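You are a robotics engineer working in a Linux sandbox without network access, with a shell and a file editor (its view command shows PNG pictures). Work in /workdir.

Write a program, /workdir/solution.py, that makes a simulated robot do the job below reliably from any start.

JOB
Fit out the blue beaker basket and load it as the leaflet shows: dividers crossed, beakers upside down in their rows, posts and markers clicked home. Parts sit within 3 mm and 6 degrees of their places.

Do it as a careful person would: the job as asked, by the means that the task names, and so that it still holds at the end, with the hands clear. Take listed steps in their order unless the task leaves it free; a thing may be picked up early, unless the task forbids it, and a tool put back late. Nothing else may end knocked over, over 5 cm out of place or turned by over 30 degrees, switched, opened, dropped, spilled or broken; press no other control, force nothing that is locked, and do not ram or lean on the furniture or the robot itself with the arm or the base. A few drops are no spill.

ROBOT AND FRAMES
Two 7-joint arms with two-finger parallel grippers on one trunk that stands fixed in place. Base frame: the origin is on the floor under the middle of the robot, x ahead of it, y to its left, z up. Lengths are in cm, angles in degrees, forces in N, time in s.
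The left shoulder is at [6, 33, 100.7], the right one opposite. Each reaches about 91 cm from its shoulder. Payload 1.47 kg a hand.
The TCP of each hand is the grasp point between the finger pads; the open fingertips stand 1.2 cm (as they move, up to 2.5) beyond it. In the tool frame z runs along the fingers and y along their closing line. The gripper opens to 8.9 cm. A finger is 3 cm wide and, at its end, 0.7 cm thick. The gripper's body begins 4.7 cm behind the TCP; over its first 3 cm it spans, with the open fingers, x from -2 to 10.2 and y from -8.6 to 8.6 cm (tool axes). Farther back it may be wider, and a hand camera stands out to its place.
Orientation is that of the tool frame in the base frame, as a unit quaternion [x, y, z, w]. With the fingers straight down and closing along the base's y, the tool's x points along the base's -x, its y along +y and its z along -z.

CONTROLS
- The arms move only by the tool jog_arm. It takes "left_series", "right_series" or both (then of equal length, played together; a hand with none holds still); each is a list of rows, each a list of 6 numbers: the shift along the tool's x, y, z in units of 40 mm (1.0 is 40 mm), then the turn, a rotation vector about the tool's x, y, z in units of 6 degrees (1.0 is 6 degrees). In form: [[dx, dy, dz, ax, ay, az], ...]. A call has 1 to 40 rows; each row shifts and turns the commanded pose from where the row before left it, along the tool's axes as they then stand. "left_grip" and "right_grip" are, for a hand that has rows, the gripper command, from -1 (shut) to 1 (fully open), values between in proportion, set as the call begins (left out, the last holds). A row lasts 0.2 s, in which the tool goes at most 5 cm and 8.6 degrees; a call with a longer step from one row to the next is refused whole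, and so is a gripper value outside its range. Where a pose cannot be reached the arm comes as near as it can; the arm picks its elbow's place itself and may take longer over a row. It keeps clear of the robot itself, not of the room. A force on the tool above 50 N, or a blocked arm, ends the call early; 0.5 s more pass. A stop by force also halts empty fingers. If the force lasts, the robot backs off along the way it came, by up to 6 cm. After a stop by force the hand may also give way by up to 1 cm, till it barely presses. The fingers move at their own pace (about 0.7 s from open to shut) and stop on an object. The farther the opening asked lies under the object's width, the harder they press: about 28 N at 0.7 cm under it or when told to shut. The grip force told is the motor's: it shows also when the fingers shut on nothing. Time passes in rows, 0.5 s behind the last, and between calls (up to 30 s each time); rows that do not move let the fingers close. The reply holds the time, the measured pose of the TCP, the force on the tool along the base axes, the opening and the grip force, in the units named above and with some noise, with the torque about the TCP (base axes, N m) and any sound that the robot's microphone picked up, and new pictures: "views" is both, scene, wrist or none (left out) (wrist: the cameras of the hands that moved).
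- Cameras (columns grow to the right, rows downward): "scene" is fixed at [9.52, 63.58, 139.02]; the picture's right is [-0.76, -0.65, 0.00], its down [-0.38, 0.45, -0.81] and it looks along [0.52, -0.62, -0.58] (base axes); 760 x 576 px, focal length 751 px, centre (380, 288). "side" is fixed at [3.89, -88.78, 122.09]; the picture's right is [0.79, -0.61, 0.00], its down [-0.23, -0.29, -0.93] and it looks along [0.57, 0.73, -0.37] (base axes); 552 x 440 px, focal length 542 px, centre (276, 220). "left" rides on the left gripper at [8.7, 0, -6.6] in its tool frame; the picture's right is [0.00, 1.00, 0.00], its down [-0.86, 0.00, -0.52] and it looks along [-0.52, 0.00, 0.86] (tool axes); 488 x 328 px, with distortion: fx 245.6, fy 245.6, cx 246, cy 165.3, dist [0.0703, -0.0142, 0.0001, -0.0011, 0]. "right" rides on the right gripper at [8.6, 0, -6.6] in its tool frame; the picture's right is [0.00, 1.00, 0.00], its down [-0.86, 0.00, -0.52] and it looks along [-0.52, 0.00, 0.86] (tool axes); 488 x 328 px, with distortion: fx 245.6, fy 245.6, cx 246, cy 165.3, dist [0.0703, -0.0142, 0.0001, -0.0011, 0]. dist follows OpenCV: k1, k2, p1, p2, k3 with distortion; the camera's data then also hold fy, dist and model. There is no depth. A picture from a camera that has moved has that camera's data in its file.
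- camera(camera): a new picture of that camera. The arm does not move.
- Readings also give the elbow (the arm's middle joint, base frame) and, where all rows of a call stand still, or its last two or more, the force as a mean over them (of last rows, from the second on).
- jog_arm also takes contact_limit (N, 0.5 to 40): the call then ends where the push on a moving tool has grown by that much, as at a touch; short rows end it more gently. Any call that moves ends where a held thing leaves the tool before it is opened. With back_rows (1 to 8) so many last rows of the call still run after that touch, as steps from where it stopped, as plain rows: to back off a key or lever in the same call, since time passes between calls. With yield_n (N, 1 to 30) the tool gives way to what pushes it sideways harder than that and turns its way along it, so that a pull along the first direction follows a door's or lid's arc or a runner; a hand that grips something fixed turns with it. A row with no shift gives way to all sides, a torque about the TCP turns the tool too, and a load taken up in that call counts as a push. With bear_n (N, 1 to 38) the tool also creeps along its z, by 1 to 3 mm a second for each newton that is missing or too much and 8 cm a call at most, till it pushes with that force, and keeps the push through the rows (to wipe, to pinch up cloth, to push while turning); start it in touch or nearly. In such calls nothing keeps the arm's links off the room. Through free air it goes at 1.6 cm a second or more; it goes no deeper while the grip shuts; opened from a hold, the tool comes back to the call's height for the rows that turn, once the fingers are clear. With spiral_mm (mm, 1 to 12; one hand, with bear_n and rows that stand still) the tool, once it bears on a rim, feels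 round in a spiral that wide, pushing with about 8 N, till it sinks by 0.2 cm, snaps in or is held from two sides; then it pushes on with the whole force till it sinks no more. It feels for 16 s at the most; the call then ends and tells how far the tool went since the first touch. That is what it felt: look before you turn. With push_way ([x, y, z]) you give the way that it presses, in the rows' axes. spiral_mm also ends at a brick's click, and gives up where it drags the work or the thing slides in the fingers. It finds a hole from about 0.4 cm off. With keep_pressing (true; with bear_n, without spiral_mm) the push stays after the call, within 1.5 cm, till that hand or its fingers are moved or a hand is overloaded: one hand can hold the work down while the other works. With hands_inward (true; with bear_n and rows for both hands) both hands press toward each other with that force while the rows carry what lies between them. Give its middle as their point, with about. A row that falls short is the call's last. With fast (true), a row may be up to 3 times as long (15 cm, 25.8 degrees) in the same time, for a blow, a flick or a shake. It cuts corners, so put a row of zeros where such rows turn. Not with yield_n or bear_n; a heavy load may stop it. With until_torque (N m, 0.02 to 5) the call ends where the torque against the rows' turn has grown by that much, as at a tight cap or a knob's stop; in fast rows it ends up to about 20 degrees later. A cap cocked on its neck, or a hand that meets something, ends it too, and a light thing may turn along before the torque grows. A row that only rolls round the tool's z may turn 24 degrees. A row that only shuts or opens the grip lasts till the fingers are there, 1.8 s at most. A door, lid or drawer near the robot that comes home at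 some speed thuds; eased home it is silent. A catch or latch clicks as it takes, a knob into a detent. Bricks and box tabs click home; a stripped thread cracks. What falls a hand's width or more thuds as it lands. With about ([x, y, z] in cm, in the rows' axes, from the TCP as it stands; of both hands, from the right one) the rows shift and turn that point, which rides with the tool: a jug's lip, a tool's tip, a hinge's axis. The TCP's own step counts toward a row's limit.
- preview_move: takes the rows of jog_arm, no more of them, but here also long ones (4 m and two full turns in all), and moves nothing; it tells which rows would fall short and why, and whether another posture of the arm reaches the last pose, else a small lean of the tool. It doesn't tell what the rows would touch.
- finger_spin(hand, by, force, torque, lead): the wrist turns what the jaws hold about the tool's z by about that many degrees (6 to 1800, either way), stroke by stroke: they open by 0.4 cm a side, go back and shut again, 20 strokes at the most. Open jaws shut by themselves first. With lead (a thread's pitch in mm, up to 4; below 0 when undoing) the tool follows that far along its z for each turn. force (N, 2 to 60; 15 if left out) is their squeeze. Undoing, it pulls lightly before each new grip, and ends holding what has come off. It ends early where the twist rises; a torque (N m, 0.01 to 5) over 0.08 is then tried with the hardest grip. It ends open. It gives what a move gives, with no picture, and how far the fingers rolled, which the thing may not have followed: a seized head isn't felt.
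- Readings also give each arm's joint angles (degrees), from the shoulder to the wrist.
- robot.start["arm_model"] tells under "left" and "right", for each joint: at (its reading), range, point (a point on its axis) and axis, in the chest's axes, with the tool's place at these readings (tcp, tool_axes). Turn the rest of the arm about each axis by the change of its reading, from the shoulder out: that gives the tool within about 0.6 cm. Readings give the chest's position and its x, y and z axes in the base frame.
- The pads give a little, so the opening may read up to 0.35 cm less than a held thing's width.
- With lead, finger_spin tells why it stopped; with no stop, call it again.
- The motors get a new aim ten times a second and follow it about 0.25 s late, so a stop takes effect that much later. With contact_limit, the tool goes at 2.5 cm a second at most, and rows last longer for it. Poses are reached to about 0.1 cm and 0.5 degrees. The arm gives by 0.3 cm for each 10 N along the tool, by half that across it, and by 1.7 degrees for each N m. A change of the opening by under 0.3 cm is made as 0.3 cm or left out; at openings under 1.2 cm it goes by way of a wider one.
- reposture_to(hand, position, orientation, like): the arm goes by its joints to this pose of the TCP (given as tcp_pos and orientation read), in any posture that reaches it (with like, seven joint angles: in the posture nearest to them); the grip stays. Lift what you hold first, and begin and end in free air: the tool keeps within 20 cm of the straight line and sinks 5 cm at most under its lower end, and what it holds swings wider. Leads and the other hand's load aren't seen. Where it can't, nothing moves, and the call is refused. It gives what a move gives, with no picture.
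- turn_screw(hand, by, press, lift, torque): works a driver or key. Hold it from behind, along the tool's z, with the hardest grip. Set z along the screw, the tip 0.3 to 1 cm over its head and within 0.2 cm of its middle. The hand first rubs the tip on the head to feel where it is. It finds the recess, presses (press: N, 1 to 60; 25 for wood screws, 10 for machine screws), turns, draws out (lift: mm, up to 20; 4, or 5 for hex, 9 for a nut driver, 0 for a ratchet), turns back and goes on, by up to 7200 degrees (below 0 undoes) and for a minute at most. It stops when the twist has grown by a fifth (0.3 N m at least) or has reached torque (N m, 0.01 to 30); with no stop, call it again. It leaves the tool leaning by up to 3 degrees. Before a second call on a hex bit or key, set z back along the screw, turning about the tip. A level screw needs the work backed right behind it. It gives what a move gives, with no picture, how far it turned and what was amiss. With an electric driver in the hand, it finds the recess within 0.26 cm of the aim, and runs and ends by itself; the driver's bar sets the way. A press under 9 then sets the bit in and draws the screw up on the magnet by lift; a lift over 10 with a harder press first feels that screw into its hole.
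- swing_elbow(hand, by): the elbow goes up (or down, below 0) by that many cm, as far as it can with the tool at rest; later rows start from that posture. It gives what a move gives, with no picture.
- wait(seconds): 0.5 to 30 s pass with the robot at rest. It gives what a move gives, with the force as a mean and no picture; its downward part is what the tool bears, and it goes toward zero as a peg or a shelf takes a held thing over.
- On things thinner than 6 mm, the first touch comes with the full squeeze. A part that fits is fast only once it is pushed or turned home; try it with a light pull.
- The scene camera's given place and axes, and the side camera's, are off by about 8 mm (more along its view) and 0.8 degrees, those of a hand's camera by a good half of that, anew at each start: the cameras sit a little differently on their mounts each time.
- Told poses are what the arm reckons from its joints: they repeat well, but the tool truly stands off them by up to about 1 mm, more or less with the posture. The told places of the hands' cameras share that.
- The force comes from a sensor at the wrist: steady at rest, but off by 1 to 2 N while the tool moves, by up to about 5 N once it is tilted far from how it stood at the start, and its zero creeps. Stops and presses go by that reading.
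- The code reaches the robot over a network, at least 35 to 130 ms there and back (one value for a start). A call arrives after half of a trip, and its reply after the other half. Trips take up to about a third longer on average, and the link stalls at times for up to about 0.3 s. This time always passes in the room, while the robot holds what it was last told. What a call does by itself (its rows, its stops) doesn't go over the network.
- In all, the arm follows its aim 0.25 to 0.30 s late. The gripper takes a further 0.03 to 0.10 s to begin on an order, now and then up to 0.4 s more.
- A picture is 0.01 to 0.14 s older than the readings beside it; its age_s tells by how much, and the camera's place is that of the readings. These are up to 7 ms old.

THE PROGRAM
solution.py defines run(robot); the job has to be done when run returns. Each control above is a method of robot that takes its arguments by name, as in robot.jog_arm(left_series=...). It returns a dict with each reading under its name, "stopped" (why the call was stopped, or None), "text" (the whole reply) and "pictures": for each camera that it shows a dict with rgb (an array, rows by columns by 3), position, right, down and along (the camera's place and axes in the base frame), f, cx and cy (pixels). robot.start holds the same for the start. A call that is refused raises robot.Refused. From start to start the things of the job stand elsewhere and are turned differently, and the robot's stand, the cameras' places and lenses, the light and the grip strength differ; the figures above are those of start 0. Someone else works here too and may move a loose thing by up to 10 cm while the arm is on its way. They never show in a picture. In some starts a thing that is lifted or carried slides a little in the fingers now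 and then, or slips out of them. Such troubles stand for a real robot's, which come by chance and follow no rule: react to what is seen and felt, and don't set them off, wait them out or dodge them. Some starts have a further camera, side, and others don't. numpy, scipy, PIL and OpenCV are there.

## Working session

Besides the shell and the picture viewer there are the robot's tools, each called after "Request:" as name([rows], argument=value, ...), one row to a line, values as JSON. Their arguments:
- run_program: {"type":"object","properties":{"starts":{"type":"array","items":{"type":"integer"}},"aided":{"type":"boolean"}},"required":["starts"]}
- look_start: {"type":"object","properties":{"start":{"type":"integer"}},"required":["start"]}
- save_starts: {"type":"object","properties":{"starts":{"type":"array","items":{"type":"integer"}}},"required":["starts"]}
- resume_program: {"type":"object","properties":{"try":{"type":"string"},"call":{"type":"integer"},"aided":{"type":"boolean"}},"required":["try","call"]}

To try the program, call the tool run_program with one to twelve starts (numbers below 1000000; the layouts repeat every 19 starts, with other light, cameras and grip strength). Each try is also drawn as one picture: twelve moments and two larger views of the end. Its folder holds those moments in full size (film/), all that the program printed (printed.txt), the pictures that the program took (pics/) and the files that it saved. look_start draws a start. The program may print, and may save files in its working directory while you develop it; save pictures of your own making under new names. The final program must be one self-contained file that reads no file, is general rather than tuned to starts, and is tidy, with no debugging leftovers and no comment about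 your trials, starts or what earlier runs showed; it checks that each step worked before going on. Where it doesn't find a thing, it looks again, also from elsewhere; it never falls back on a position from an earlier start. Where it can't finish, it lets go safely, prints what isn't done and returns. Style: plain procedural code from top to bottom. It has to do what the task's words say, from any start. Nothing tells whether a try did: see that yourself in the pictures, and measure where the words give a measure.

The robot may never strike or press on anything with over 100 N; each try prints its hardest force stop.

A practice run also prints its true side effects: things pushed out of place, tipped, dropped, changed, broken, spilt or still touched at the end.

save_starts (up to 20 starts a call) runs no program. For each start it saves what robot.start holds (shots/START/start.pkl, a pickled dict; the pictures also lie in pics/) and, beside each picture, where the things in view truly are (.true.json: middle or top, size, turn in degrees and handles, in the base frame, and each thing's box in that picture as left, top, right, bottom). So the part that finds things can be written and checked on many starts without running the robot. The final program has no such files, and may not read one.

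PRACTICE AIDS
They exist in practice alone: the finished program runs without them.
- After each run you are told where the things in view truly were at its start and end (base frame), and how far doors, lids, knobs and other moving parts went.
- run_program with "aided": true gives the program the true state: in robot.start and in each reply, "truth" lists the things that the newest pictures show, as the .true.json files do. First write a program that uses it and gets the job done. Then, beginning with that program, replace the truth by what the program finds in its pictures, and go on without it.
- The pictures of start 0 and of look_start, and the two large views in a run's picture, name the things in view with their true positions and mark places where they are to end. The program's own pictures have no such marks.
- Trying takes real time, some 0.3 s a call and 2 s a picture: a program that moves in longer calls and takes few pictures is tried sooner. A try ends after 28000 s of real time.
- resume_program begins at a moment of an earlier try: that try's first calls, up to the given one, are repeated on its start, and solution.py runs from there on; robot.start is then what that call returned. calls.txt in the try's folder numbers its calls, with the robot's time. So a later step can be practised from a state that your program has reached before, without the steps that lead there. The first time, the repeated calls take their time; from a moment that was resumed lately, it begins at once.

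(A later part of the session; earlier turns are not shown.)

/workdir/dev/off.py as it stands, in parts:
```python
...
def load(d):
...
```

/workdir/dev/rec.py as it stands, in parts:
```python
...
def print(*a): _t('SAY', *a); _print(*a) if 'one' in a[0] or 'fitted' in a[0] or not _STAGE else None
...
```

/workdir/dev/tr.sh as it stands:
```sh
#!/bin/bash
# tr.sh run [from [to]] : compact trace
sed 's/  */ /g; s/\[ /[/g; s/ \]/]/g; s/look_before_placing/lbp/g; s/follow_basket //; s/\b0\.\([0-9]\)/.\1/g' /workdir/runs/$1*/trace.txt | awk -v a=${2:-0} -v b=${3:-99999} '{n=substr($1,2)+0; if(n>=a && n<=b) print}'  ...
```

Request:
run_program(starts=[19,30,35,37], aided=true)

```text
start 19: the program ran to its end; ended at 854 s after 514 calls; force stops 0; side effects: none; picture: runs/010_start19/film.png
truly, at the start (base frame, cm): beaker basket middle [61.8, -5.0, 76.2], turned -90.0 degrees; yellow divider middle [57.8, -38.5, 77.3], turned -85.0 degrees; white divider middle [53.9, -38.9, 77.3], turned -85.0 degrees; yellow divider middle [49.9, -39.2, 77.3], turned -85.0 degrees; white divider middle [45.9, -39.6, 77.3], turned -85.0 degrees; red beaker middle [66.9, 24.0, 79.2], turned 90.0 degrees; red beaker middle [57.7, 32.5, 79.2], turned 90.0 degrees; red beaker middle [76.0, 15.4, 79.2], turned 90.0 degrees; white beaker middle [57.6, 15.5, 78.7], turned 90.0 degrees; white beaker middle [76.1, 32.4, 78.7], turned 90.0 degrees; white beaker middle [66.9, 32.5, 78.7], turned 90.0 degrees; steel beaker middle [76.1, 23.9, 78.2], turned 90.0 degrees; steel beaker middle [66.8, 15.5, 78.2], turned 90.0 degrees; steel beaker middle [57.7, 24.0, 78.2], turned 90.0 degrees; stacking post middle [47.5, 35.2, 79.1], turned 85.0 degrees; stacking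 post middle [47.1, 31.0, 79.1], turned 85.0 degrees
truly, at the end (base frame, cm): beaker basket middle [62.1, -5.0, 76.2], turned -90.0 degrees; yellow divider middle [62.5, -8.9, 77.2], turned 0.0 degrees; white divider middle [58.4, -5.0, 77.2], turned -90.0 degrees; yellow divider middle [62.4, -1.0, 77.2], turned 0.0 degrees; white divider middle [66.4, -4.9, 77.2], turned -90.0 degrees; red beaker middle [70.4, -4.9, 79.3], turned 70.0 degrees; red beaker middle [70.5, 3.2, 79.3], turned 59.0 degrees; red beaker middle [70.6, -13.0, 79.3], turned 70.0 degrees; white beaker middle [62.4, -12.9, 78.8], turned 75.0 degrees; white beaker middle [62.4, 3.1, 78.8], turned 109.0 degrees; white beaker middle [62.4, -5.0, 78.8], turned 60.0 degrees; steel beaker middle [54.3, 3.0, 78.3], turned 96.0 degrees; steel beaker middle [54.4, -13.0, 78.3], turned 60.0 degrees; steel beaker middle [54.4, -5.0, 78.3], turned 59.0 degrees; stacking post middle [49.2, 8.1, 80.5], turned 56.0 degrees; stacking post middle [49.3, -18.2, 80.5], turned 36.0 degrees
The basket is fitted out and loaded.
err mm 1111112211101--11
cpu 51 real 868 pics 75

start 30: the program ran to its end; ended at 4052 s after 1925 calls; force stops 2, the hardest at 60 N; side effects: none; picture: runs/010_start30/film.png
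truly, at the start (base frame, cm): beaker basket middle [66.8, 0.0, 76.2], turned -90.0 degrees; yellow divider middle [63.4, -37.9, 77.3], turned -98.0 degrees; white divider middle [59.4, -37.3, 77.3], turned -98.0 degrees; yellow divider middle [55.5, -36.7, 77.3], turned -98.0 degrees; white divider middle [51.5, -36.2, 77.3], turned -98.0 degrees; red beaker middle [73.1, 28.5, 79.2], turned 90.0 degrees; red beaker middle [64.0, 37.1, 79.2], turned 90.0 degrees; red beaker middle [82.3, 20.0, 79.2], turned 90.0 degrees; white beaker middle [63.9, 20.1, 78.7], turned 90.0 degrees; white beaker middle [82.4, 37.0, 78.7], turned 90.0 degrees; white beaker middle [73.2, 37.0, 78.7], turned 90.0 degrees; steel beaker middle [82.3, 28.5, 78.2], turned 90.0 degrees; steel beaker middle [73.1, 20.0, 78.2], turned 90.0 degrees; steel beaker middle [63.9, 28.6, 78.2], turned 90.0 degrees; stacking post middle [52.7, 39.5, 79.1], turned 90.0 degrees; stacking post middle [52.7, 35.3, 79.1], turned 90.0 degrees
truly, at the end (base frame, cm): beaker basket middle [71.8, -1.8, 76.2], turned -81.0 degrees; yellow divider middle [72.8, -5.7, 77.2], turned 9.0 degrees; white divider middle [76.1, -1.2, 77.2], turned -81.0 degrees; yellow divider middle [71.5, 2.1, 77.2], turned 9.0 degrees; white divider middle [68.3, -2.5, 77.2], turned -81.0 degrees; red beaker middle [81.4, -8.5, 79.3], turned 65.0 degrees; red beaker middle [80.0, -0.5, 79.3], turned 68.0 degrees; red beaker middle [78.8, 7.5, 79.3], turned 88.0 degrees; white beaker middle [73.4, -9.8, 78.8], turned 78.0 degrees; white beaker middle [64.3, 20.8, 78.7], turned 89.0 degrees; white beaker middle [72.1, -1.8, 78.8], turned 68.0 degrees; steel beaker middle [64.2, -3.1, 78.3], turned 92.0 degrees; steel beaker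 middle [65.3, -10.9, 78.3], turned 69.0 degrees; steel beaker middle [-81.4, 20.0, 2.6], turned 106.0 degrees; stacking post middle [52.8, 39.6, 79.1], turned 90.0 degrees; stacking post middle [52.8, 35.4, 79.1], turned 90.0 degrees
steel beaker: lost
post: stopped in row 4 (right hand): the force on the tool passed its limit at 50 N (the readings are from after the stop); the commanded pose is now the measured one
white beaker: laid down
white beaker: not found
white beaker: not found
white beaker: not found
white beaker: not found
white beaker: not found
white beaker: not found
steel beaker: basket keeps moving
steel beaker: not found
steel beaker: not found
steel beaker: not found
steel beaker: not found
steel beaker: the fingers met something
steel beaker: not found
steel beaker: not found
post: laid down
nd, rows[:40], **options)
  File "solution.py", line 348, in jog
    return note(job, job["robot"].jog_arm(**{hand + "_series": rows}, **options))
                     ~~~~~~~~~~~~~~~~~~~~^^^^^^^^^^^^^^^^^^^^^^^^^^^^^^^^^^^^^^^
  File "solution.py", line 1928, in call
    if _time.time() - _S['w'] > _LIMIT: raise TimeoutError
                                        ^^^^^^^^^^^^^^^^^^
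TimeoutError

cpu 542 real 4200 pics 442

start 35: the program ran to its end; ended at 1185 s after 716 calls; force stops 0; side effects: none; picture: runs/010_start35/film.png
truly, at the start (base frame, cm): beaker basket middle [51.8, -10.0, 76.2], turned -90.0 degrees; yellow divider middle [48.6, -47.1, 77.3], turned -107.0 degrees; white divider middle [44.8, -46.0, 77.3], turned -107.0 degrees; yellow divider middle [41.0, -44.8, 77.3], turned -107.0 degrees; white divider middle [37.2, -43.6, 77.3], turned -107.0 degrees; red beaker middle [57.6, 19.5, 79.2], turned 90.0 degrees; red beaker middle [48.4, 28.0, 79.2], turned 90.0 degrees; red beaker middle [66.8, 11.0, 79.2], turned 90.0 degrees; white beaker middle [48.4, 11.0, 78.7], turned 90.0 degrees; white beaker middle [66.8, 28.0, 78.7], turned 90.0 degrees; white beaker middle [57.6, 28.0, 78.7], turned 90.0 degrees; steel beaker middle [66.8, 19.5, 78.2], turned 90.0 degrees; steel beaker middle [57.6, 11.0, 78.2], turned 90.0 degrees; steel beaker middle [48.4, 19.5, 78.2], turned 90.0 degrees; stacking post middle [37.7, 29.5, 79.1], turned 90.0 degrees; stacking post middle [37.7, 25.3, 79.1], turned 90.0 degrees
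truly, at the end (base frame, cm): beaker basket middle [52.2, -9.6, 76.2], turned -90.0 degrees; yellow divider middle [52.5, -5.6, 77.2], turned 0.0 degrees; white divider middle [48.6, -9.7, 77.2], turned -90.0 degrees; yellow divider middle [52.6, -13.6, 77.2], turned 0.0 degrees; white divider middle [56.6, -9.6, 77.2], turned -90.0 degrees; red beaker middle [60.6, -17.6, 79.3], turned 61.0 degrees; red beaker middle [60.5, -9.6, 79.3], turned 60.0 degrees; red beaker middle [60.5, -1.5, 79.3], turned 81.0 degrees; white beaker middle [52.6, -17.6, 78.8], turned 60.0 degrees; white beaker middle [52.4, -1.6, 78.8], turned 6.0 degrees; white beaker middle [52.5, -9.7, 78.8], turned 54.0 degrees; steel beaker middle [44.5, -1.6, 78.3], turned 100.0 degrees; steel beaker middle [44.6, -17.6, 78.3], turned 61.0 degrees; steel beaker middle [44.4, -9.7, 78.3], turned 74.0 degrees; stacking post middle [39.3, 3.5, 80.5], turned 69.0 degrees; stacking post middle [39.5, -22.8, 80.5], turned 41.0 degrees
white divider: not seated
yellow divider: lost
white beaker: lost
post: lost
The basket is fitted out and loaded.
err mm 0100111111111--11
cpu 80 real 1164 pics 111

start 37: the program ran to its end; ended at 936 s after 582 calls; force stops 0; side effects: none; picture: runs/010_start37/film.png
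truly, at the start (base frame, cm): beaker basket middle [40.8, -4.2, 76.2], turned -90.0 degrees; yellow divider middle [40.8, -39.5, 77.3], turned -84.0 degrees; white divider middle [36.8, -39.9, 77.3], turned -84.0 degrees; yellow divider middle [32.8, -40.3, 77.3], turned -84.0 degrees; white divider middle [28.8, -40.7, 77.3], turned -84.0 degrees; red beaker middle [49.5, 24.4, 79.2], turned 90.0 degrees; red beaker middle [40.3, 32.9, 79.2], turned 90.0 degrees; red beaker middle [58.7, 15.9, 79.2], turned 90.0 degrees; white beaker middle [40.3, 15.9, 78.7], turned 90.0 degrees; white beaker middle [58.7, 32.9, 78.7], turned 90.0 degrees; white beaker middle [49.5, 32.9, 78.7], turned 90.0 degrees; steel beaker middle [58.7, 24.4, 78.2], turned 90.0 degrees; steel beaker middle [49.5, 15.9, 78.2], turned 90.0 degrees; steel beaker middle [40.3, 24.4, 78.2], turned 90.0 degrees; stacking post middle [27.7, 34.5, 79.1], turned 90.0 degrees; stacking post middle [27.7, 30.3, 79.1], turned 90.0 degrees
truly, at the end (base frame, cm): beaker basket middle [40.9, -4.2, 76.2], turned -91.0 degrees; yellow divider middle [41.2, -8.3, 77.2], turned -1.0 degrees; white divider middle [45.3, -4.3, 77.2], turned -91.0 degrees; yellow divider middle [41.3, -0.3, 77.2], turned -1.0 degrees; white divider middle [37.2, -4.2, 77.2], turned -91.0 degrees; red beaker middle [49.1, -12.4, 79.3], turned 59.0 degrees; red beaker middle [49.3, -4.3, 79.3], turned 49.0 degrees; red beaker middle [49.2, 3.7, 79.3], turned 89.0 degrees; white beaker middle [41.1, -12.3, 78.8], turned 60.0 degrees; white beaker middle [41.4, 3.8, 78.8], turned -40.0 degrees; white beaker middle [41.2, -4.2, 78.8], turned 39.0 degrees; steel beaker middle [33.4, 3.8, 78.3], turned 48.0 degrees; steel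 beaker middle [33.1, -12.1, 78.3], turned 79.0 degrees; steel beaker middle [33.1, -4.2, 78.3], turned 50.0 degrees; stacking post middle [28.2, 9.1, 80.5], turned 80.0 degrees; stacking post middle [27.9, -17.2, 80.5], turned 59.0 degrees
white beaker: lost
orange marker: the fingers met something
The basket is fitted out and loaded.
err mm 1111112111022--11
cpu 58 real 945 pics 87
```

```bash
cd /workdir; grep -n "SAY\|TAKE" runs/010_start30/trace.txt | sed 's/  */ /g' | cut -c1-190 | head -60
```

```text
12:[43 66s] TAKE white divider right tilt 15->15 yaw -99->-90 w 0.3 cost 1.9(0.0) from [ 59.3 -37.4 77.4] to [71.1 -0. 74.5]
35:[77 126s] TAKE white divider right tilt 0->0 yaw -99->-90 w 0.3 cost 1.0(0.0) from [ 51.4 -36.2 77.3] to [63. 0. 74.5]
51:[103 159s] TAKE yellow divider right tilt 0->0 yaw -99->0 w 0.3 cost 0.5(0.0) from [ 63.3 -38. 77.3] to [67.1 -3.8 74.5]
63:[125 192s] TAKE yellow divider right tilt 5->4 yaw -99->0 w 0.3 cost 0.8(0.0) from [ 55.4 -36.8 77.4] to [67.1 4. 74.5]
75:[147 223s] TAKE red beaker left tilt 24->24 yaw 180->150 w 5.0 cost 1.6(0.0) from [73.2 28.5 79.2] to [75.1 -8. 74.5]
93:[171 264s] TAKE red beaker left tilt 20->20 yaw 180->150 w 5.0 cost 0.9(0.0) from [64. 37. 79.2] to [75.1 0. 74.5]
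107:[188 290s] TAKE red beaker left tilt 20->20 yaw -30->-40 w 5.0 cost 1.0(0.0) from [82.3 19.9 79.2] to [75.1 8.1 74.5]
125:[208 322s] TAKE white beaker left tilt 9->10 yaw 170->150 w 5.0 cost 1.3(0.0) from [63.9 20. 78.8] to [67. -8.1 74.5]
139:[225 350s] TAKE white beaker left tilt 4->5 yaw -170->160 w 5.0 cost 1.0(0.0) from [73.2 37. 78.7] to [67.1 -0. 74.5]
157:[247 383s] TAKE white beaker left tilt 20->20 yaw -20->-40 w 5.0 cost 1.5(0.0) from [82.4 36.9 78.7] to [67.1 8. 74.5]
171:[265 413s] TAKE steel beaker left tilt 0->0 yaw -40->-70 w 4.9 cost 1.7(0.9) from [73.2 20. 78.3] to [59. -8.1 74.5]
189:[287 444s] TAKE steel beaker left tilt 0->0 yaw -40->-70 w 4.9 cost 1.6(0.9) from [64. 28.5 78.3] to [59. -0. 74.5]
194:[294 456s] SAY steel beaker: lost
207:[308 481s] TAKE red beaker left tilt 10->10 yaw 160->160 w 5.0 cost 0.4(0.0) from [74.9 8. 79.3] to [75.1 8. 74.5]
221:[325 504s] TAKE steel beaker left tilt 5->5 yaw 160->130 w 4.9 cost 1.6(0.9) from [66.5 23.7 78.2] to [58.9 0.1 74.5]
239:[346 534s] TAKE steel beaker left tilt 20->20 yaw -30->-50 w 4.9 cost 2.2(0.9) from [82.3 28.4 78.2] to [59. 8. 74.5]
253:[364 564s] TAKE post right tilt 35->35 yaw 10->-40 w 1.9 cost 4.8(1.3) from [52.6 26.9 79.1] to [ 80.2 -13.3 76. ]
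275:[403 686s] SAY post: stopped in row 4 (right hand): the force on the tool passed its limit at 50 N (the readings are from after the stop); the commanded pose is now the measured one
427:[541 1015s] TAKE steel beaker left tilt 0->0 yaw 38->50 w 5.1 cost 0.2(0.0) from [66.8 10.7 79.3] to [64.1 20.3 74.5]
447:[558 1049s] SAY white beaker: laid down
548:[653 1268s] SAY white beaker: not found
616:[711 1398s] SAY white beaker: not found
718:[816 1627s] SAY white beaker: not found
800:[896 1815s] SAY white beaker: not found
878:[966 1973s] TAKE white beaker right tilt 0->0 yaw -57->-58 w 5.0 cost 0.8(0.0) from [67.4 -5.5 78.8] to [67.5 -5.4 74.5]
904:[983 1998s] SAY white beaker: not found
998:[1076 2201s] SAY white beaker: not found
1080:[1152 2373s] TAKE steel beaker left tilt 5->5 yaw 88->62 w 4.9 cost 1.7(0.9) from [64.2 20.8 79.6] to [59.2 2.3 74.5]
1158:[1210 2498s] SAY steel beaker: basket keeps moving
1259:[1302 2697s] TAKE red beaker left tilt 20->20 yaw 160->159 w 5.0 cost 0.7(0.0) from [78.6 7.4 79.4] to [78.8 7.3 74.5]
1294:[1325 2740s] TAKE steel beaker left tilt 0->0 yaw 146->139 w 4.9 cost 1.8(0.9) from [63.7 4.3 78.3] to [64.1 -3. 74.5]
1320:[1342 2762s] SAY steel beaker: not found
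1390:[1400 2884s] SAY steel beaker: not found
1485:[1495 3104s] SAY steel beaker: not found
1557:[1556 3240s] SAY steel beaker: not found
1640:[1633 3412s] TAKE steel beaker right tilt 15->10 yaw -83->-121 w 4.9 cost 2.4(0.9) from [ 66.2 -45.7 77.5] to [62.9 4.9 74.5]
1650:[1640 3426s] SAY steel beaker: the fingers met something
1726:[1718 3584s] SAY steel beaker: not found
1814:[1799 3770s] SAY steel beaker: not found
1904:[1882 3953s] TAKE post left tilt 27->0 yaw -174->-30 w 1.9 cost 3.0(0.8) from [54.8 27.8 76.9] to [68.1 34.5 75.4]
1925:[1900 3998s] SAY post: laid down
```

View /workdir/runs/010_start30/film.png

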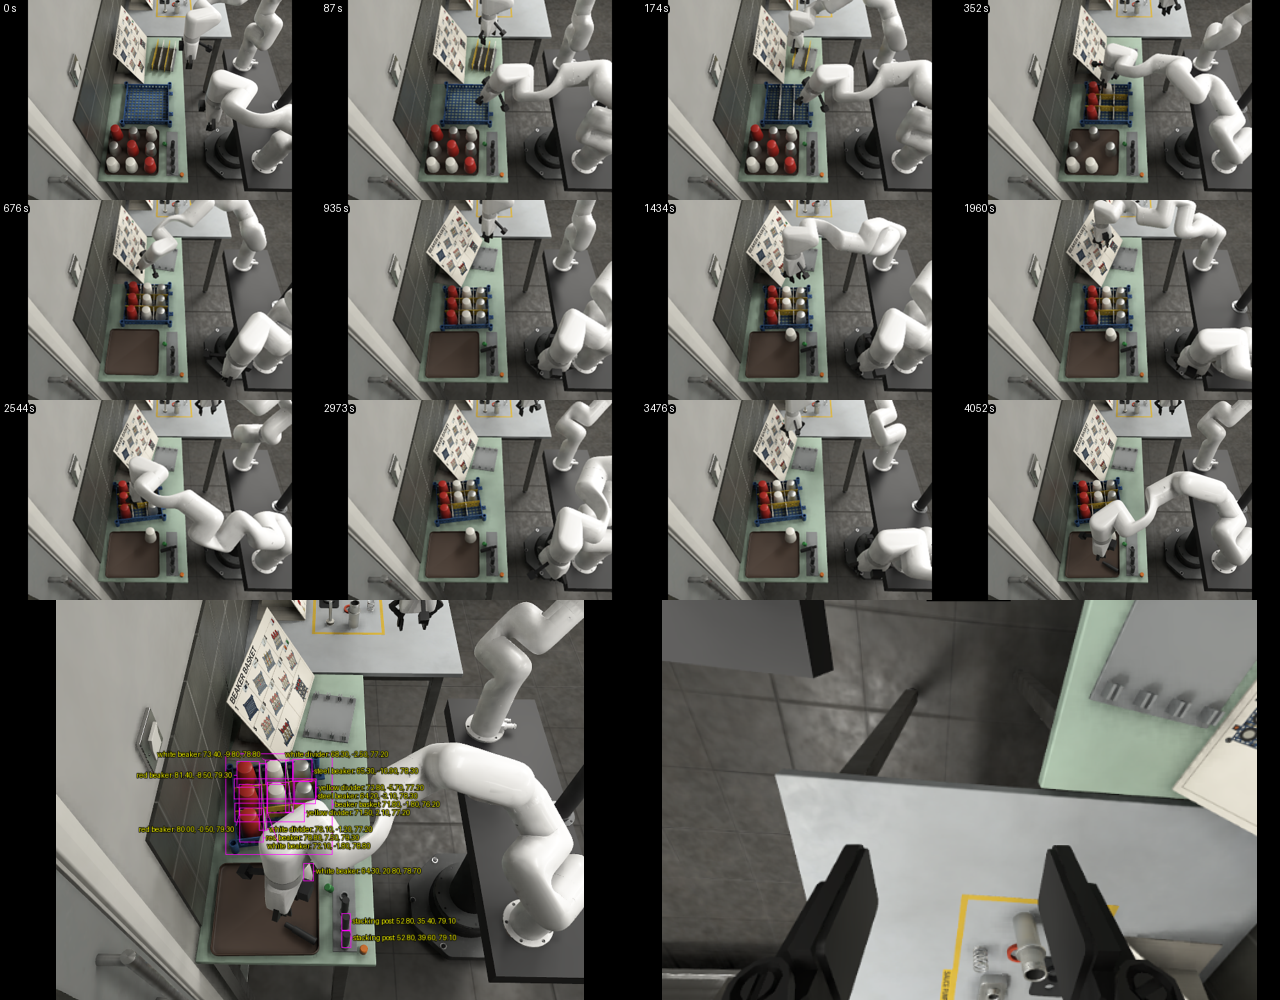

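```bash
cd /workdir; dev/tr.sh 010_start30 286 440 | grep -v "known" | head -120
```

```text
[287 444s] pic 45 left finish
[287 444s] fit basket q .77 [.03 -.03 0. 0. 0. -.13] T [-.07 -.05 -0.] tilt 0/0
[287 444s] fit finish steel beaker q .86 [-.04 .06 0. 0. 0. 0.] T [-.09 -.06 -0.] tilt 180/180
[287 444s] done put None
[287 444s] TAKE steel beaker left tilt 0->0 yaw -40->-70 w 4.9 cost 1.6(.9) from [64. 28.5 78.3] to [59. -0. 74.5]
[292 451s] pic 46 left take
[292 451s] fit take steel beaker q .80 [-.03 -.1 0. 0. 0. -0.] T [.05 -.16 .06] tilt 180/180
[294 456s] grip l .0 22.4
[294 456s] TROUBLE take lost
[294 456s] SAY steel beaker: lost
[296 459s] FORGET recover steel beaker [64. 28.4 78.3]
[308 481s] pics look_around [47, 48, 49]
[308 481s] upright steel beaker 1 [66.5 23.7 74.4]
[308 481s] TAKE red beaker left tilt 10->10 yaw 160->160 w 5.0 cost .4(.0) from [74.9 8. 79.3] to [75.1 8. 74.5]
[312 485s] pic 50 left take
[312 485s] fit take red beaker q .54 [.11 -.01 0. 0. 0. -0.] T [-.1 -.11 -.04] tilt 180/180
[314 491s] grip l 4.91 27.9
[320 496s] pic 51 left put
[320 496s] fit basket q .59 [-.08 .08 0. 0. 0. -.04] T [-.15 .04 -0.] tilt 0/0
[320 496s] fit measure_in_hand red beaker q .74 [.01 .01 0. -.1 .02 -.02] T [-.09 -.05 .05] tilt 180/180
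[321 499s] glide lead l 4 err [-.14 .08 .02] F [-.6 -.2 0.] w 4.91
[322 501s] glide lead l 3 STOP err [-.09 0. .72] F [-.8 -.2 .8] w 4.91
[322 501s] SEAT True off [-.09 -.01 .02] F [-.8 -.2 .8] []
[325 504s] pic 52 left finish
[325 504s] fit basket q .52 [-0. .01 0. 0. 0. .01] T [-.15 .04 -0.] tilt 0/0
[325 504s] fit finish red beaker q .58 [-.03 .03 0. 0. 0. 0.] T [-.06 .01 -.05] tilt 180/180
[325 504s] done put None
[325 504s] TAKE steel beaker left tilt 5->5 yaw 160->130 w 4.9 cost 1.6(.9) from [66.5 23.7 78.2] to [58.9 .1 74.5]
[329 507s] pic 53 left take
[329 507s] fit take steel beaker q .62 [-.01 .07 0. 0. 0. -0.] T [-.1 -.06 -.03] tilt 180/180
[331 513s] grip l 4.72 27.8
[337 521s] pic 54 left put
[337 521s] fit basket q .58 [.08 -.11 0. 0. 0. -.03] T [-.07 -.06 -0.] tilt 0/0
[337 521s] fit measure_in_hand steel beaker q .84 [.01 -0. -.05 .01 -.07 -0.] T [-.03 -.05 0.] tilt 180/180
[338 524s] glide lead l 4 err [.05 .09 -.08] F [-.6 -.1 -.4] w 4.72
[339 526s] glide lead l 3 STOP err [.07 .05 .73] F [-.5 -.2 .9] w 4.72
[340 527s] glide lead l 4 err [-.04 .05 .02] F [-.7 -.2 -.5] w 4.72
[341 529s] glide lead l 3 STOP err [-.1 .03 .72] F [-.4 -.2 .5] w 4.72
[342 530s] glide lead l 4 err [.03 -.01 -.02] F [-.7 -.1 -.5] w 4.72
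[343 532s] glide lead l 3 STOP err [.03 -.05 .75] F [-.4 -.4 .5] w 4.72
[343 532s] SEAT True off [.08 -.03 .05] F [-.4 -.4 .5] []
[346 534s] pic 55 left finish
[346 534s] fit basket q .62 [-.01 -0. 0. 0. 0. -.02] T [-.09 -.07 -0.] tilt 0/0
[346 534s] fit finish steel beaker q .85 [-0. .02 0. 0. 0. 0.] T [.01 .02 -0.] tilt 180/180
[346 534s] done put None
[346 534s] TAKE steel beaker left tilt 20->20 yaw -30->-50 w 4.9 cost 2.2(.9) from [82.3 28.4 78.2] to [59. 8. 74.5]
[351 544s] pic 56 left take
[351 544s] fit take steel beaker q .69 [.01 .07 0. 0. 0. -0.] T [.05 -.04 .04] tilt 180/180
[353 549s] grip l 4.91 28.0
[359 556s] pic 57 left put
[359 556s] fit basket q .85 [-0. -.04 0. 0. 0. .01] T [-.09 -.1 -0.] tilt 0/0
[359 556s] fit measure_in_hand steel beaker q .82 [.03 .01 .01 -.1 -.48 .03] T [-0. -.02 .11] tilt 180/179
[360 560s] glide lead l 4 err [.01 .06 -.05] F [-.7 -.1 -.1] w 4.91
[361 561s] glide lead l 3 STOP err [.02 .05 .8] F [-.3 0. .7] w 4.91
[361 561s] SEAT True off [.01 .04 .1] F [-.3 0. .7] []
[364 564s] pic 58 left finish
[364 564s] fit basket q .82 [-0. -.03 0. 0. 0. -.01] T [-.09 -.13 -0.] tilt 0/0
[364 564s] fit finish steel beaker q .85 [.06 -.08 0. 0. 0. 0.] T [0. -.17 -0.] tilt 180/180
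[364 564s] done put None
[364 564s] TAKE post right tilt 35->35 yaw 10->-40 w 1.9 cost 4.8(1.3) from [52.6 26.9 79.1] to [80.2 -13.3 76.]
[372 588s] pic 59 right take
[372 588s] fit take post q .85 [.16 -0. 0. 0. 0. 0.] 
[374 593s] grip r 1.89 27.9
[380 603s] pic 60 right put
[380 603s] fit basket q .25 [.06 .2 0. 0. 0. .12] T [-.03 .07 -0.] tilt 0/0
[380 603s] rim .25
[390 627s] pics put [61, 62]
[390 627s] fit basket q .57 [.06 .12 0. 0. 0. .15] T [-.03 -.01 -0.] tilt 0/0
[390 627s] fit basket q .56 [0. 0. 0. 0. 0. .01] T [-.03 -0. -0.] tilt 0/0
[392 633s] fit measure_in_hand post q .00 [-0. 0. 0. -0. -0. 0.] 
[392 633s] fit measure_in_hand post q .00 [0. 0. 0. -0. -0. -0.] 
[398 679s] glide lead r 10 STOP err [-7.25 -5. 4.03] F [-2.2 -.1 0.] w 1.89
[398 679s] SEAT False off [-7.55 -4.5 4.24] F [-2.2 -.1 0.] []
[399 682s] ! jog_arm {'stopped': 'the force on the tool passed its limit at 60 N (the readings are from after the stop)', 'stops so far': '1, the hardest at 60 N'}
[399 682s] glide put r STOP err [-4.27 -1.94 2.02] F [-5.5 -1.3 3.1] w 1.89
[401 683s] ! jog_arm {'stops so far': '1, the hardest at 60 N'}
[402 684s] ! jog_arm {'stops so far': '1, the hardest at 60 N'}
[403 686s] ! jog_arm {'stopped': 'the force on the tool passed its limit at 50 N (the readings are from after the stop)', 'stops so far': '2, the hardest at 60 N'}
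[403 686s] glide <genexpr> r STOP err [-.39 .75 4.09] F [-.5 -.4 -.7] w 1.89
[403 686s] travel carry right after the stop); the commanded pose is now the measured one [79.14 -12.19 86.49]
[403 686s] TROUBLE put stopped in row 4 (right hand): the force on the tool passed its limit at 50 N (the readings are from after the stop); the commanded pose is now the measured one
[403 686s] SAY post: stopped in row 4 (right hand): the force on the tool passed its limit at 50 N (the readings are from after the stop); the commanded pose is now the measured one
[404 687s] ! jog_arm {'stops so far': '2, the hardest at 60 N'}
[406 692s] ! jog_arm {'stops so far': '2, the hardest at 60 N'}
[407 693s] ! jog_arm {'stops so far': '2, the hardest at 60 N'}
[408 696s] ! jog_arm {'stops so far': '2, the hardest at 60 N'}
[408 696s] glide lead r 3 STOP err [.14 -.07 .56] F [-.6 -1.2 1.] w 1.89
[409 698s] ! jog_arm {'stops so far': '2, the hardest at 60 N'}
[410 700s] ! jog_arm {'stops so far': '2, the hardest at 60 N'}
[410 700s] FORGET recover post [52.9 26.8 78.6]
[412 701s] ! jog_arm {'stops so far': '2, the hardest at 60 N'}
[413 708s] ! jog_arm {'stops so far': '2, the hardest at 60 N'}
[415 714s] ! jog_arm {'stops so far': '2, the hardest at 60 N'}
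[418 723s] ! jog_arm {'stops so far': '2, the hardest at 60 N'}
[421 727s] ! jog_arm {'stops so far': '2, the hardest at 60 N'}
[422 727s] pics look_around [63, 64, 65]
[422 727s] upright red beaker 1
[422 727s] upright white beaker 1
[422 727s] upright steel beaker 2 [58.8 10.4 74.5]
[422 727s] upright post 1
[422 727s] fallen post pics [63, 64, 65] near [52.9 26.8 78.6] 22
[422 727s] .74 [54.8 27.8 76.9] [.89 .13 -.43] 
[422 727s] .74 [54.8 27.8 76.9] [.89 .13 -.43] 
[422 727s] .74 [54.7 27.8 76.9] [.89 .13 -.43] 
[424 736s] ! jog_arm {'stops so far': '2, the hardest at 60 N'}
[426 741s] ! jog_arm {'stops so far': '2, the hardest at 60 N'}
[429 750s] ! jog_arm {'stops so far': '2, the hardest at 60 N'}
[432 754s] ! jog_arm {'stops so far': '2, the hardest at 60 N'}
[433 754s] pics look_around [66, 67, 68]
[433 754s] fallen post pics [66, 67, 68, 63, 64, 65] near [54.8 27.8 76.9] 11.0
[433 754s] .78 [54.7 27.8 76.8] [.89 .13 -.44] 
[433 754s] .78 [54.7 27.8 76.8] [.89 .13 -.44] 
[433 754s] .78 [54.7 27.8 76.8] [.89 .13 -.43] 
[433 754s] fallen steel beaker pics [63, 64, 65] near [59.1 8. 78.3] 22
[433 754s] .32 [66.1 11.9 81.8] [-.52 .53 .67] T [7.22 1.47 3.49] tilt 180/132
[433 754s] .32 [66. 12. 81.9] [-.52 .54 .66] T [7.1 1.62 3.62] tilt 180/131
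[433 754s] .31 [65.5 12.6 82.4] [-.53 .56 .64] T [6.62 2.19 4.09] tilt 180/130
[435 764s] ! jog_arm {'stops so far': '2, the hardest at 60 N'}
[437 770s] ! jog_arm {'stops so far': '2, the hardest at 60 N'}
[440 775s] ! jog_arm {'stops so far': '2, the hardest at 60 N'}
```

```bash
cd /workdir; cat dev/lg.py; python - <<'E'
import pickle, numpy as np
np.set_printoptions(suppress=True, linewidth=250, precision=1)
start, LOG, SN = pickle.load(open('runs/010_start30/log.pkl','rb'))
for i in range(363, 404):
    n,kw,r = LOG[i]
    if n=='preview_move': print(i+1, n, r['text'][:200].replace('\n',' ')); continue
    h = 'right'
    print(i+1, n, [ (k, len(v) if isinstance(v,list) else v) for k,v in kw.items()], r['clock'], r['right_tcp_pos'], np.array(r['right_joint angles']), r['right_elbow'], (r.get('stopped') or '')[:60], 'SHORT' if 'short' in r['text'] else '')
E
```

```text
import sys,pickle,glob,numpy as np
d=glob.glob('/workdir/runs/%s*'%sys.argv[1])[0]
s,l,sn=pickle.load(open(d+'/log.pkl','rb'))
for i in eval(sys.argv[2]):
    n,k,r=l[i-1]
    h='left' if 'left_series' in k or k.get('hand')=='left' or k.get('camera')=='left' else 'right'
    rows=k.get(h+'_series')
    print(i,n,h[0],len(rows) if rows else '',np.round(rows[0],2).tolist() if rows else '',r.get('clock'),r.get(h+'_tcp_pos'),r.get(h+'_width'),r.get(h+'_grasp_force'),r.get(h+'_ft_force'),(r['stopped'] or '')[:60],r.get('heard',''))Traceback (most recent call last):
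  File "<stdin>", line 8, in <module>
KeyError: 'clock'
```

```bash
cd /workdir; cat dev/sn.py; python dev/sn.py 2 1.2 010_start30:59,60,61,62
```

```text
import sys,pickle,glob,cv2,numpy as np
# sn.py run "[idx]" cols scale
out=[]
for a in sys.argv[3:]:
    run,idx=a.split(':'); d=glob.glob('/workdir/runs/%s*'%run)[0]
    s,l,sn=pickle.load(open(d+'/log.pkl','rb'))
    for i in eval('['+idx+']'):
        im=cv2.resize(sn[i]['picture']['raw'][::-1,::-1,::-1],(int(488*float(sys.argv[2])),int(328*float(sys.argv[2]))),interpolation=cv2.INTER_CUBIC)
        cv2.putText(im,'%s %d c%d'%(run[9:],i,sn[i]['n']),(4,14),0,.45,(0,255,255),1); out.append(im)
c=int(sys.argv[1])
while len(out)%c: out.append(np.zeros_like(out[0]))
cv2.imwrite('/workdir/v/a.png',np.vstack([np.hstack(out[k:k+c]) for k in range(0,len(out),c)]))
```

```bash
cd /workdir; cat > dev/jl.py <<'E'
import pickle, sys, glob, numpy as np
np.set_printoptions(suppress=True, linewidth=250, precision=0)
start, LOG, SN = pickle.load(open(glob.glob('/workdir/runs/%s*'%sys.argv[1])[0]+'/log.pkl','rb'))
h=sys.argv[2]
for i in range(int(sys.argv[3])-1, int(sys.argv[4])):
    n,kw,r = LOG[i]
    if not (h+'_series' in kw or kw.get('hand')==h or n=='camera'): continue
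    if n=='preview_move': print(i+1, 'preview', len(kw[h+'_series']), r['text'][:int(sys.argv[5]) if len(sys.argv)>5 else 60].replace('\n',' ')); continue
    print(i+1, n[:4], len(kw.get(h+'_series',[])), r.get('clock'), r[h+'_tcp_pos'], np.array(r[h+'_joint angles']), np.array(r[h+'_elbow']), (r.get('stopped') or '')[:60], 'SHORT' if 'short' in r['text'] else '')
E
python dev/jl.py 010_start30 right 364 404 200
```

```text
Traceback (most recent call last):
  File "/workdir/dev/jl.py", line 9, in <module>
    print(i+1, n[:4], len(kw.get(h+'_series',[])), r.get('clock'), r[h+'_tcp_pos'], np.array(r[h+'_joint angles']), np.array(r[h+'_elbow']), (r.get('stopped') or '')[:60], 'SHORT' if 'short' in r['text'] else '')
                                                                   ~^^^^^^^^^^^^^^
KeyError: 'right_tcp_pos'
```

View /workdir/v/a.png

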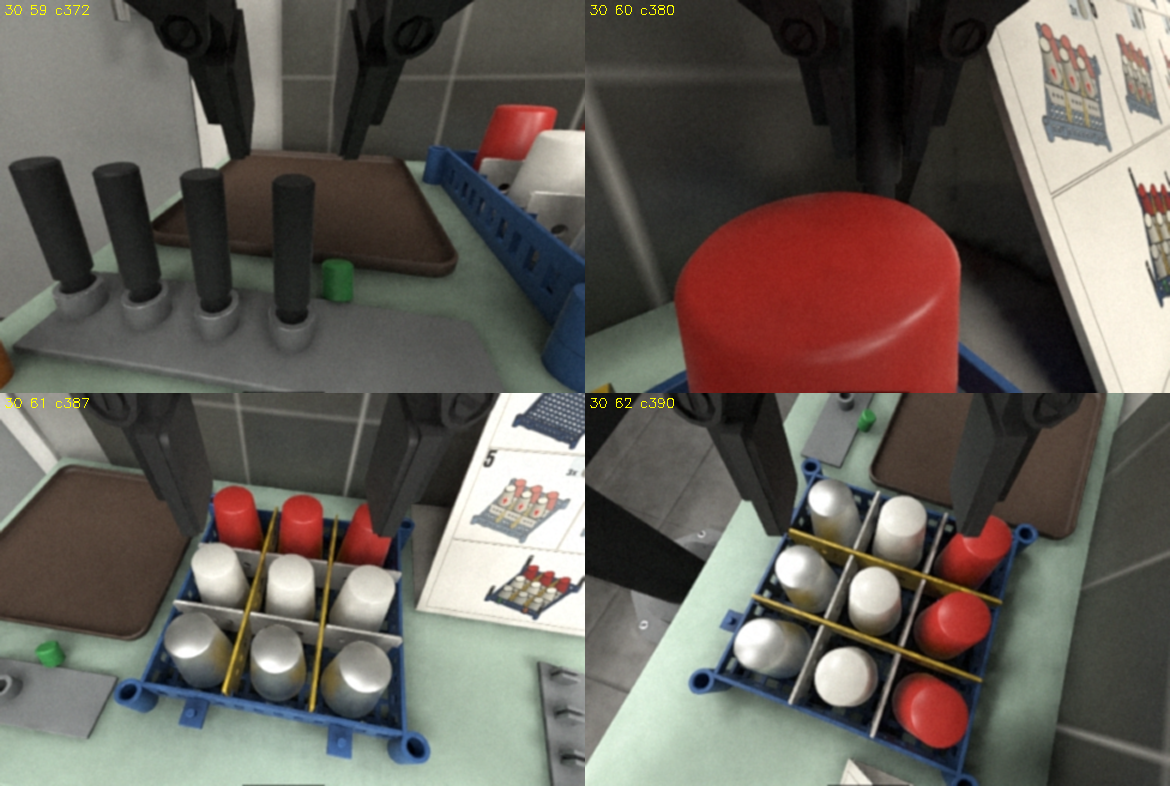

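```bash
cd /workdir; sed -i "s/if not (h+'_series' in kw or kw.get('hand')==h or n=='camera'): continue/if not (h+'_series' in kw or kw.get('hand')==h): continue/" dev/jl.py; python dev/jl.py 010_start30 right 364 381 100; for s in 35 37; do echo == $s; dev/tr.sh 010_start$s | grep -n "SAY" ; done; grep -h "measure_in_hand" runs/010_start{19,35,37,30}/trace.txt | sed 's/  */ /g; s/\[ /[/g' | awk '{s=$0; sub(/.*q [0-9.]+ \[/,"",s); split(s,a," "); if (a[1]^2+a[3]^2>0.06 || a[5]^2>4) print}' | cut -c1-150
```

```text
368 jog_ 1 579.6 [33.15, -47.03, 104.83] [ -18.  -34.   -7.  134.   -4.   80. -141.] [ -6. -30. 128.]  
369 preview 10 every row is in reach
370 jog_ 32 586.8 [51.04, 26.76, 88.55] [ 36.  52.  37.  70. -69.  57. -97.] [ 25. -15. 115.]  
371 jog_ 1 587.6 [51.19, 26.65, 87.73] [ 36.  52.  37.  71. -70.  56. -97.] [ 25. -15. 115.]  
373 jog_ 17 591.7 [51.3, 26.68, 81.1] [ 37.  58.  35.  71. -75.  52. -92.] [ 26. -14. 112.]  
374 jog_ 1 592.9 [51.32, 26.67, 81.11] [ 37.  58.  35.  71. -75.  52. -92.] [ 26. -14. 112.]  
375 jog_ 5 594.5 [51.36, 26.73, 84.06] [ 37.  56.  36.  71. -73.  54. -94.] [ 26. -15. 114.]  
376 preview 10 every row is in reach
377 jog_ 3 596.7 [51.32, 26.71, 92.0] [  36.   50.   39.   69.  -67.   60. -100.] [ 24. -16. 116.]  
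378 jog_ 16 601.3 [79.23, -12.11, 92.08] [ 13.  57.  25.  50. -57.  69. -97.] [ 32. -25. 113.]  
379 jog_ 2 603.1 [79.04, -12.45, 86.49] [ 11.  59.  26.  55. -61.  64. -91.] [ 33. -25. 112.]  
381 preview 10 every row is in reach
== 35
88:[152 235s] SAY white divider: not seated
140:[232 361s] SAY yellow divider: lost
259:[405 660s] SAY white beaker: lost
399:[594 977s] SAY post: lost
488:[716 1185s] SAY The basket is fitted out and loaded.
== 37
186:[287 438s] SAY white beaker: lost
351:[492 770s] SAY orange marker: the fingers met something
412:[582 936s] SAY The basket is fitted out and loaded.
[113 179s] fit measure_in_hand yellow divider q 0.91 [0.05 0.02 0.42 0.13 -0.71 -0.24] T [-0.07 -0. 0.13] tilt 0/1
[452 746s] fit measure_in_hand green marker q 0.80 [-0.2 0. 0.29 -0. -0.07 -0. ] 
[87 137s] fit measure_in_hand white divider q 0.79 [-0.3 -0.01 -0.05 0.09 0.27 -0.05] T [-0.02 -0.38 0.06] tilt 0/0
[148 229s] fit measure_in_hand white divider q 0.86 [0.05 0.03 0.55 0.03 -0.58 0.25] T [-0.05 -0.31 0.13] tilt 1/1
[201 322s] fit measure_in_hand white divider q 0.81 [-0.45 -0. 0.16 0.18 0.26 -0.04] T [-0.05 -0.4 0.09] tilt 0/0
[211 331s] fit measure_in_hand white divider q 0.79 [0.28 -0.01 -0.03 0.05 0.5 0.03] T [0.01 -0.08 0.15] tilt 1/0
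[276 452s] fit measure_in_hand yellow divider q 0.87 [-0.11 0.03 0.28 -0.3 -0.85 0.32] T [-0.17 0.02 -0.15] tilt 45/45
[486 790s] fit measure_in_hand steel beaker q 0.85 [-0.11 0.02 0.4 -0.12 -0.33 -0.02] T [-0.04 -0.03 -0.03] tilt 180/180
[532 879s] fit measure_in_hand post q 0.79 [0.12 -0.01 -0.22 0.03 0.51 -0.01] 
[692 1145s] fit measure_in_hand green marker q 0.81 [-0.18 0. 0.17 -0.02 -0.04 -0.01] 
[87 138s] fit measure_in_hand white divider q 0.87 [-0.2 -0.02 0.36 0.31 0.39 0.08] T [-0.07 -0.19 0.11] tilt 0/1
[408 644s] fit measure_in_hand post q 0.11 [-0.12 0. -0.3 0.01 0.09 0. ] 
[162 251s] fit measure_in_hand red beaker q 0.70 [0.02 0.01 0.69 -0.09 -2.13 -0.04] T [-0.18 -0. 0.01] tilt 178/178
[555 1044s] fit measure_in_hand steel beaker q 0.57 [0.16 0. -0.15 -0.08 2.37 0. ] T [5.05 9.82 3.15] tilt 180/178
[1166 2398s] fit measure_in_hand steel beaker q 0.67 [0.01 -0.01 -0.07 0.1 3. -0.01] T [-0.1 -0.24 6.92] tilt 180/177
[1170 2402s] fit measure_in_hand steel beaker q 0.67 [-0.02 0.01 -0.02 -0.12 2.97 0.03] T [-0.04 -0.46 4.37] tilt 177/177
```

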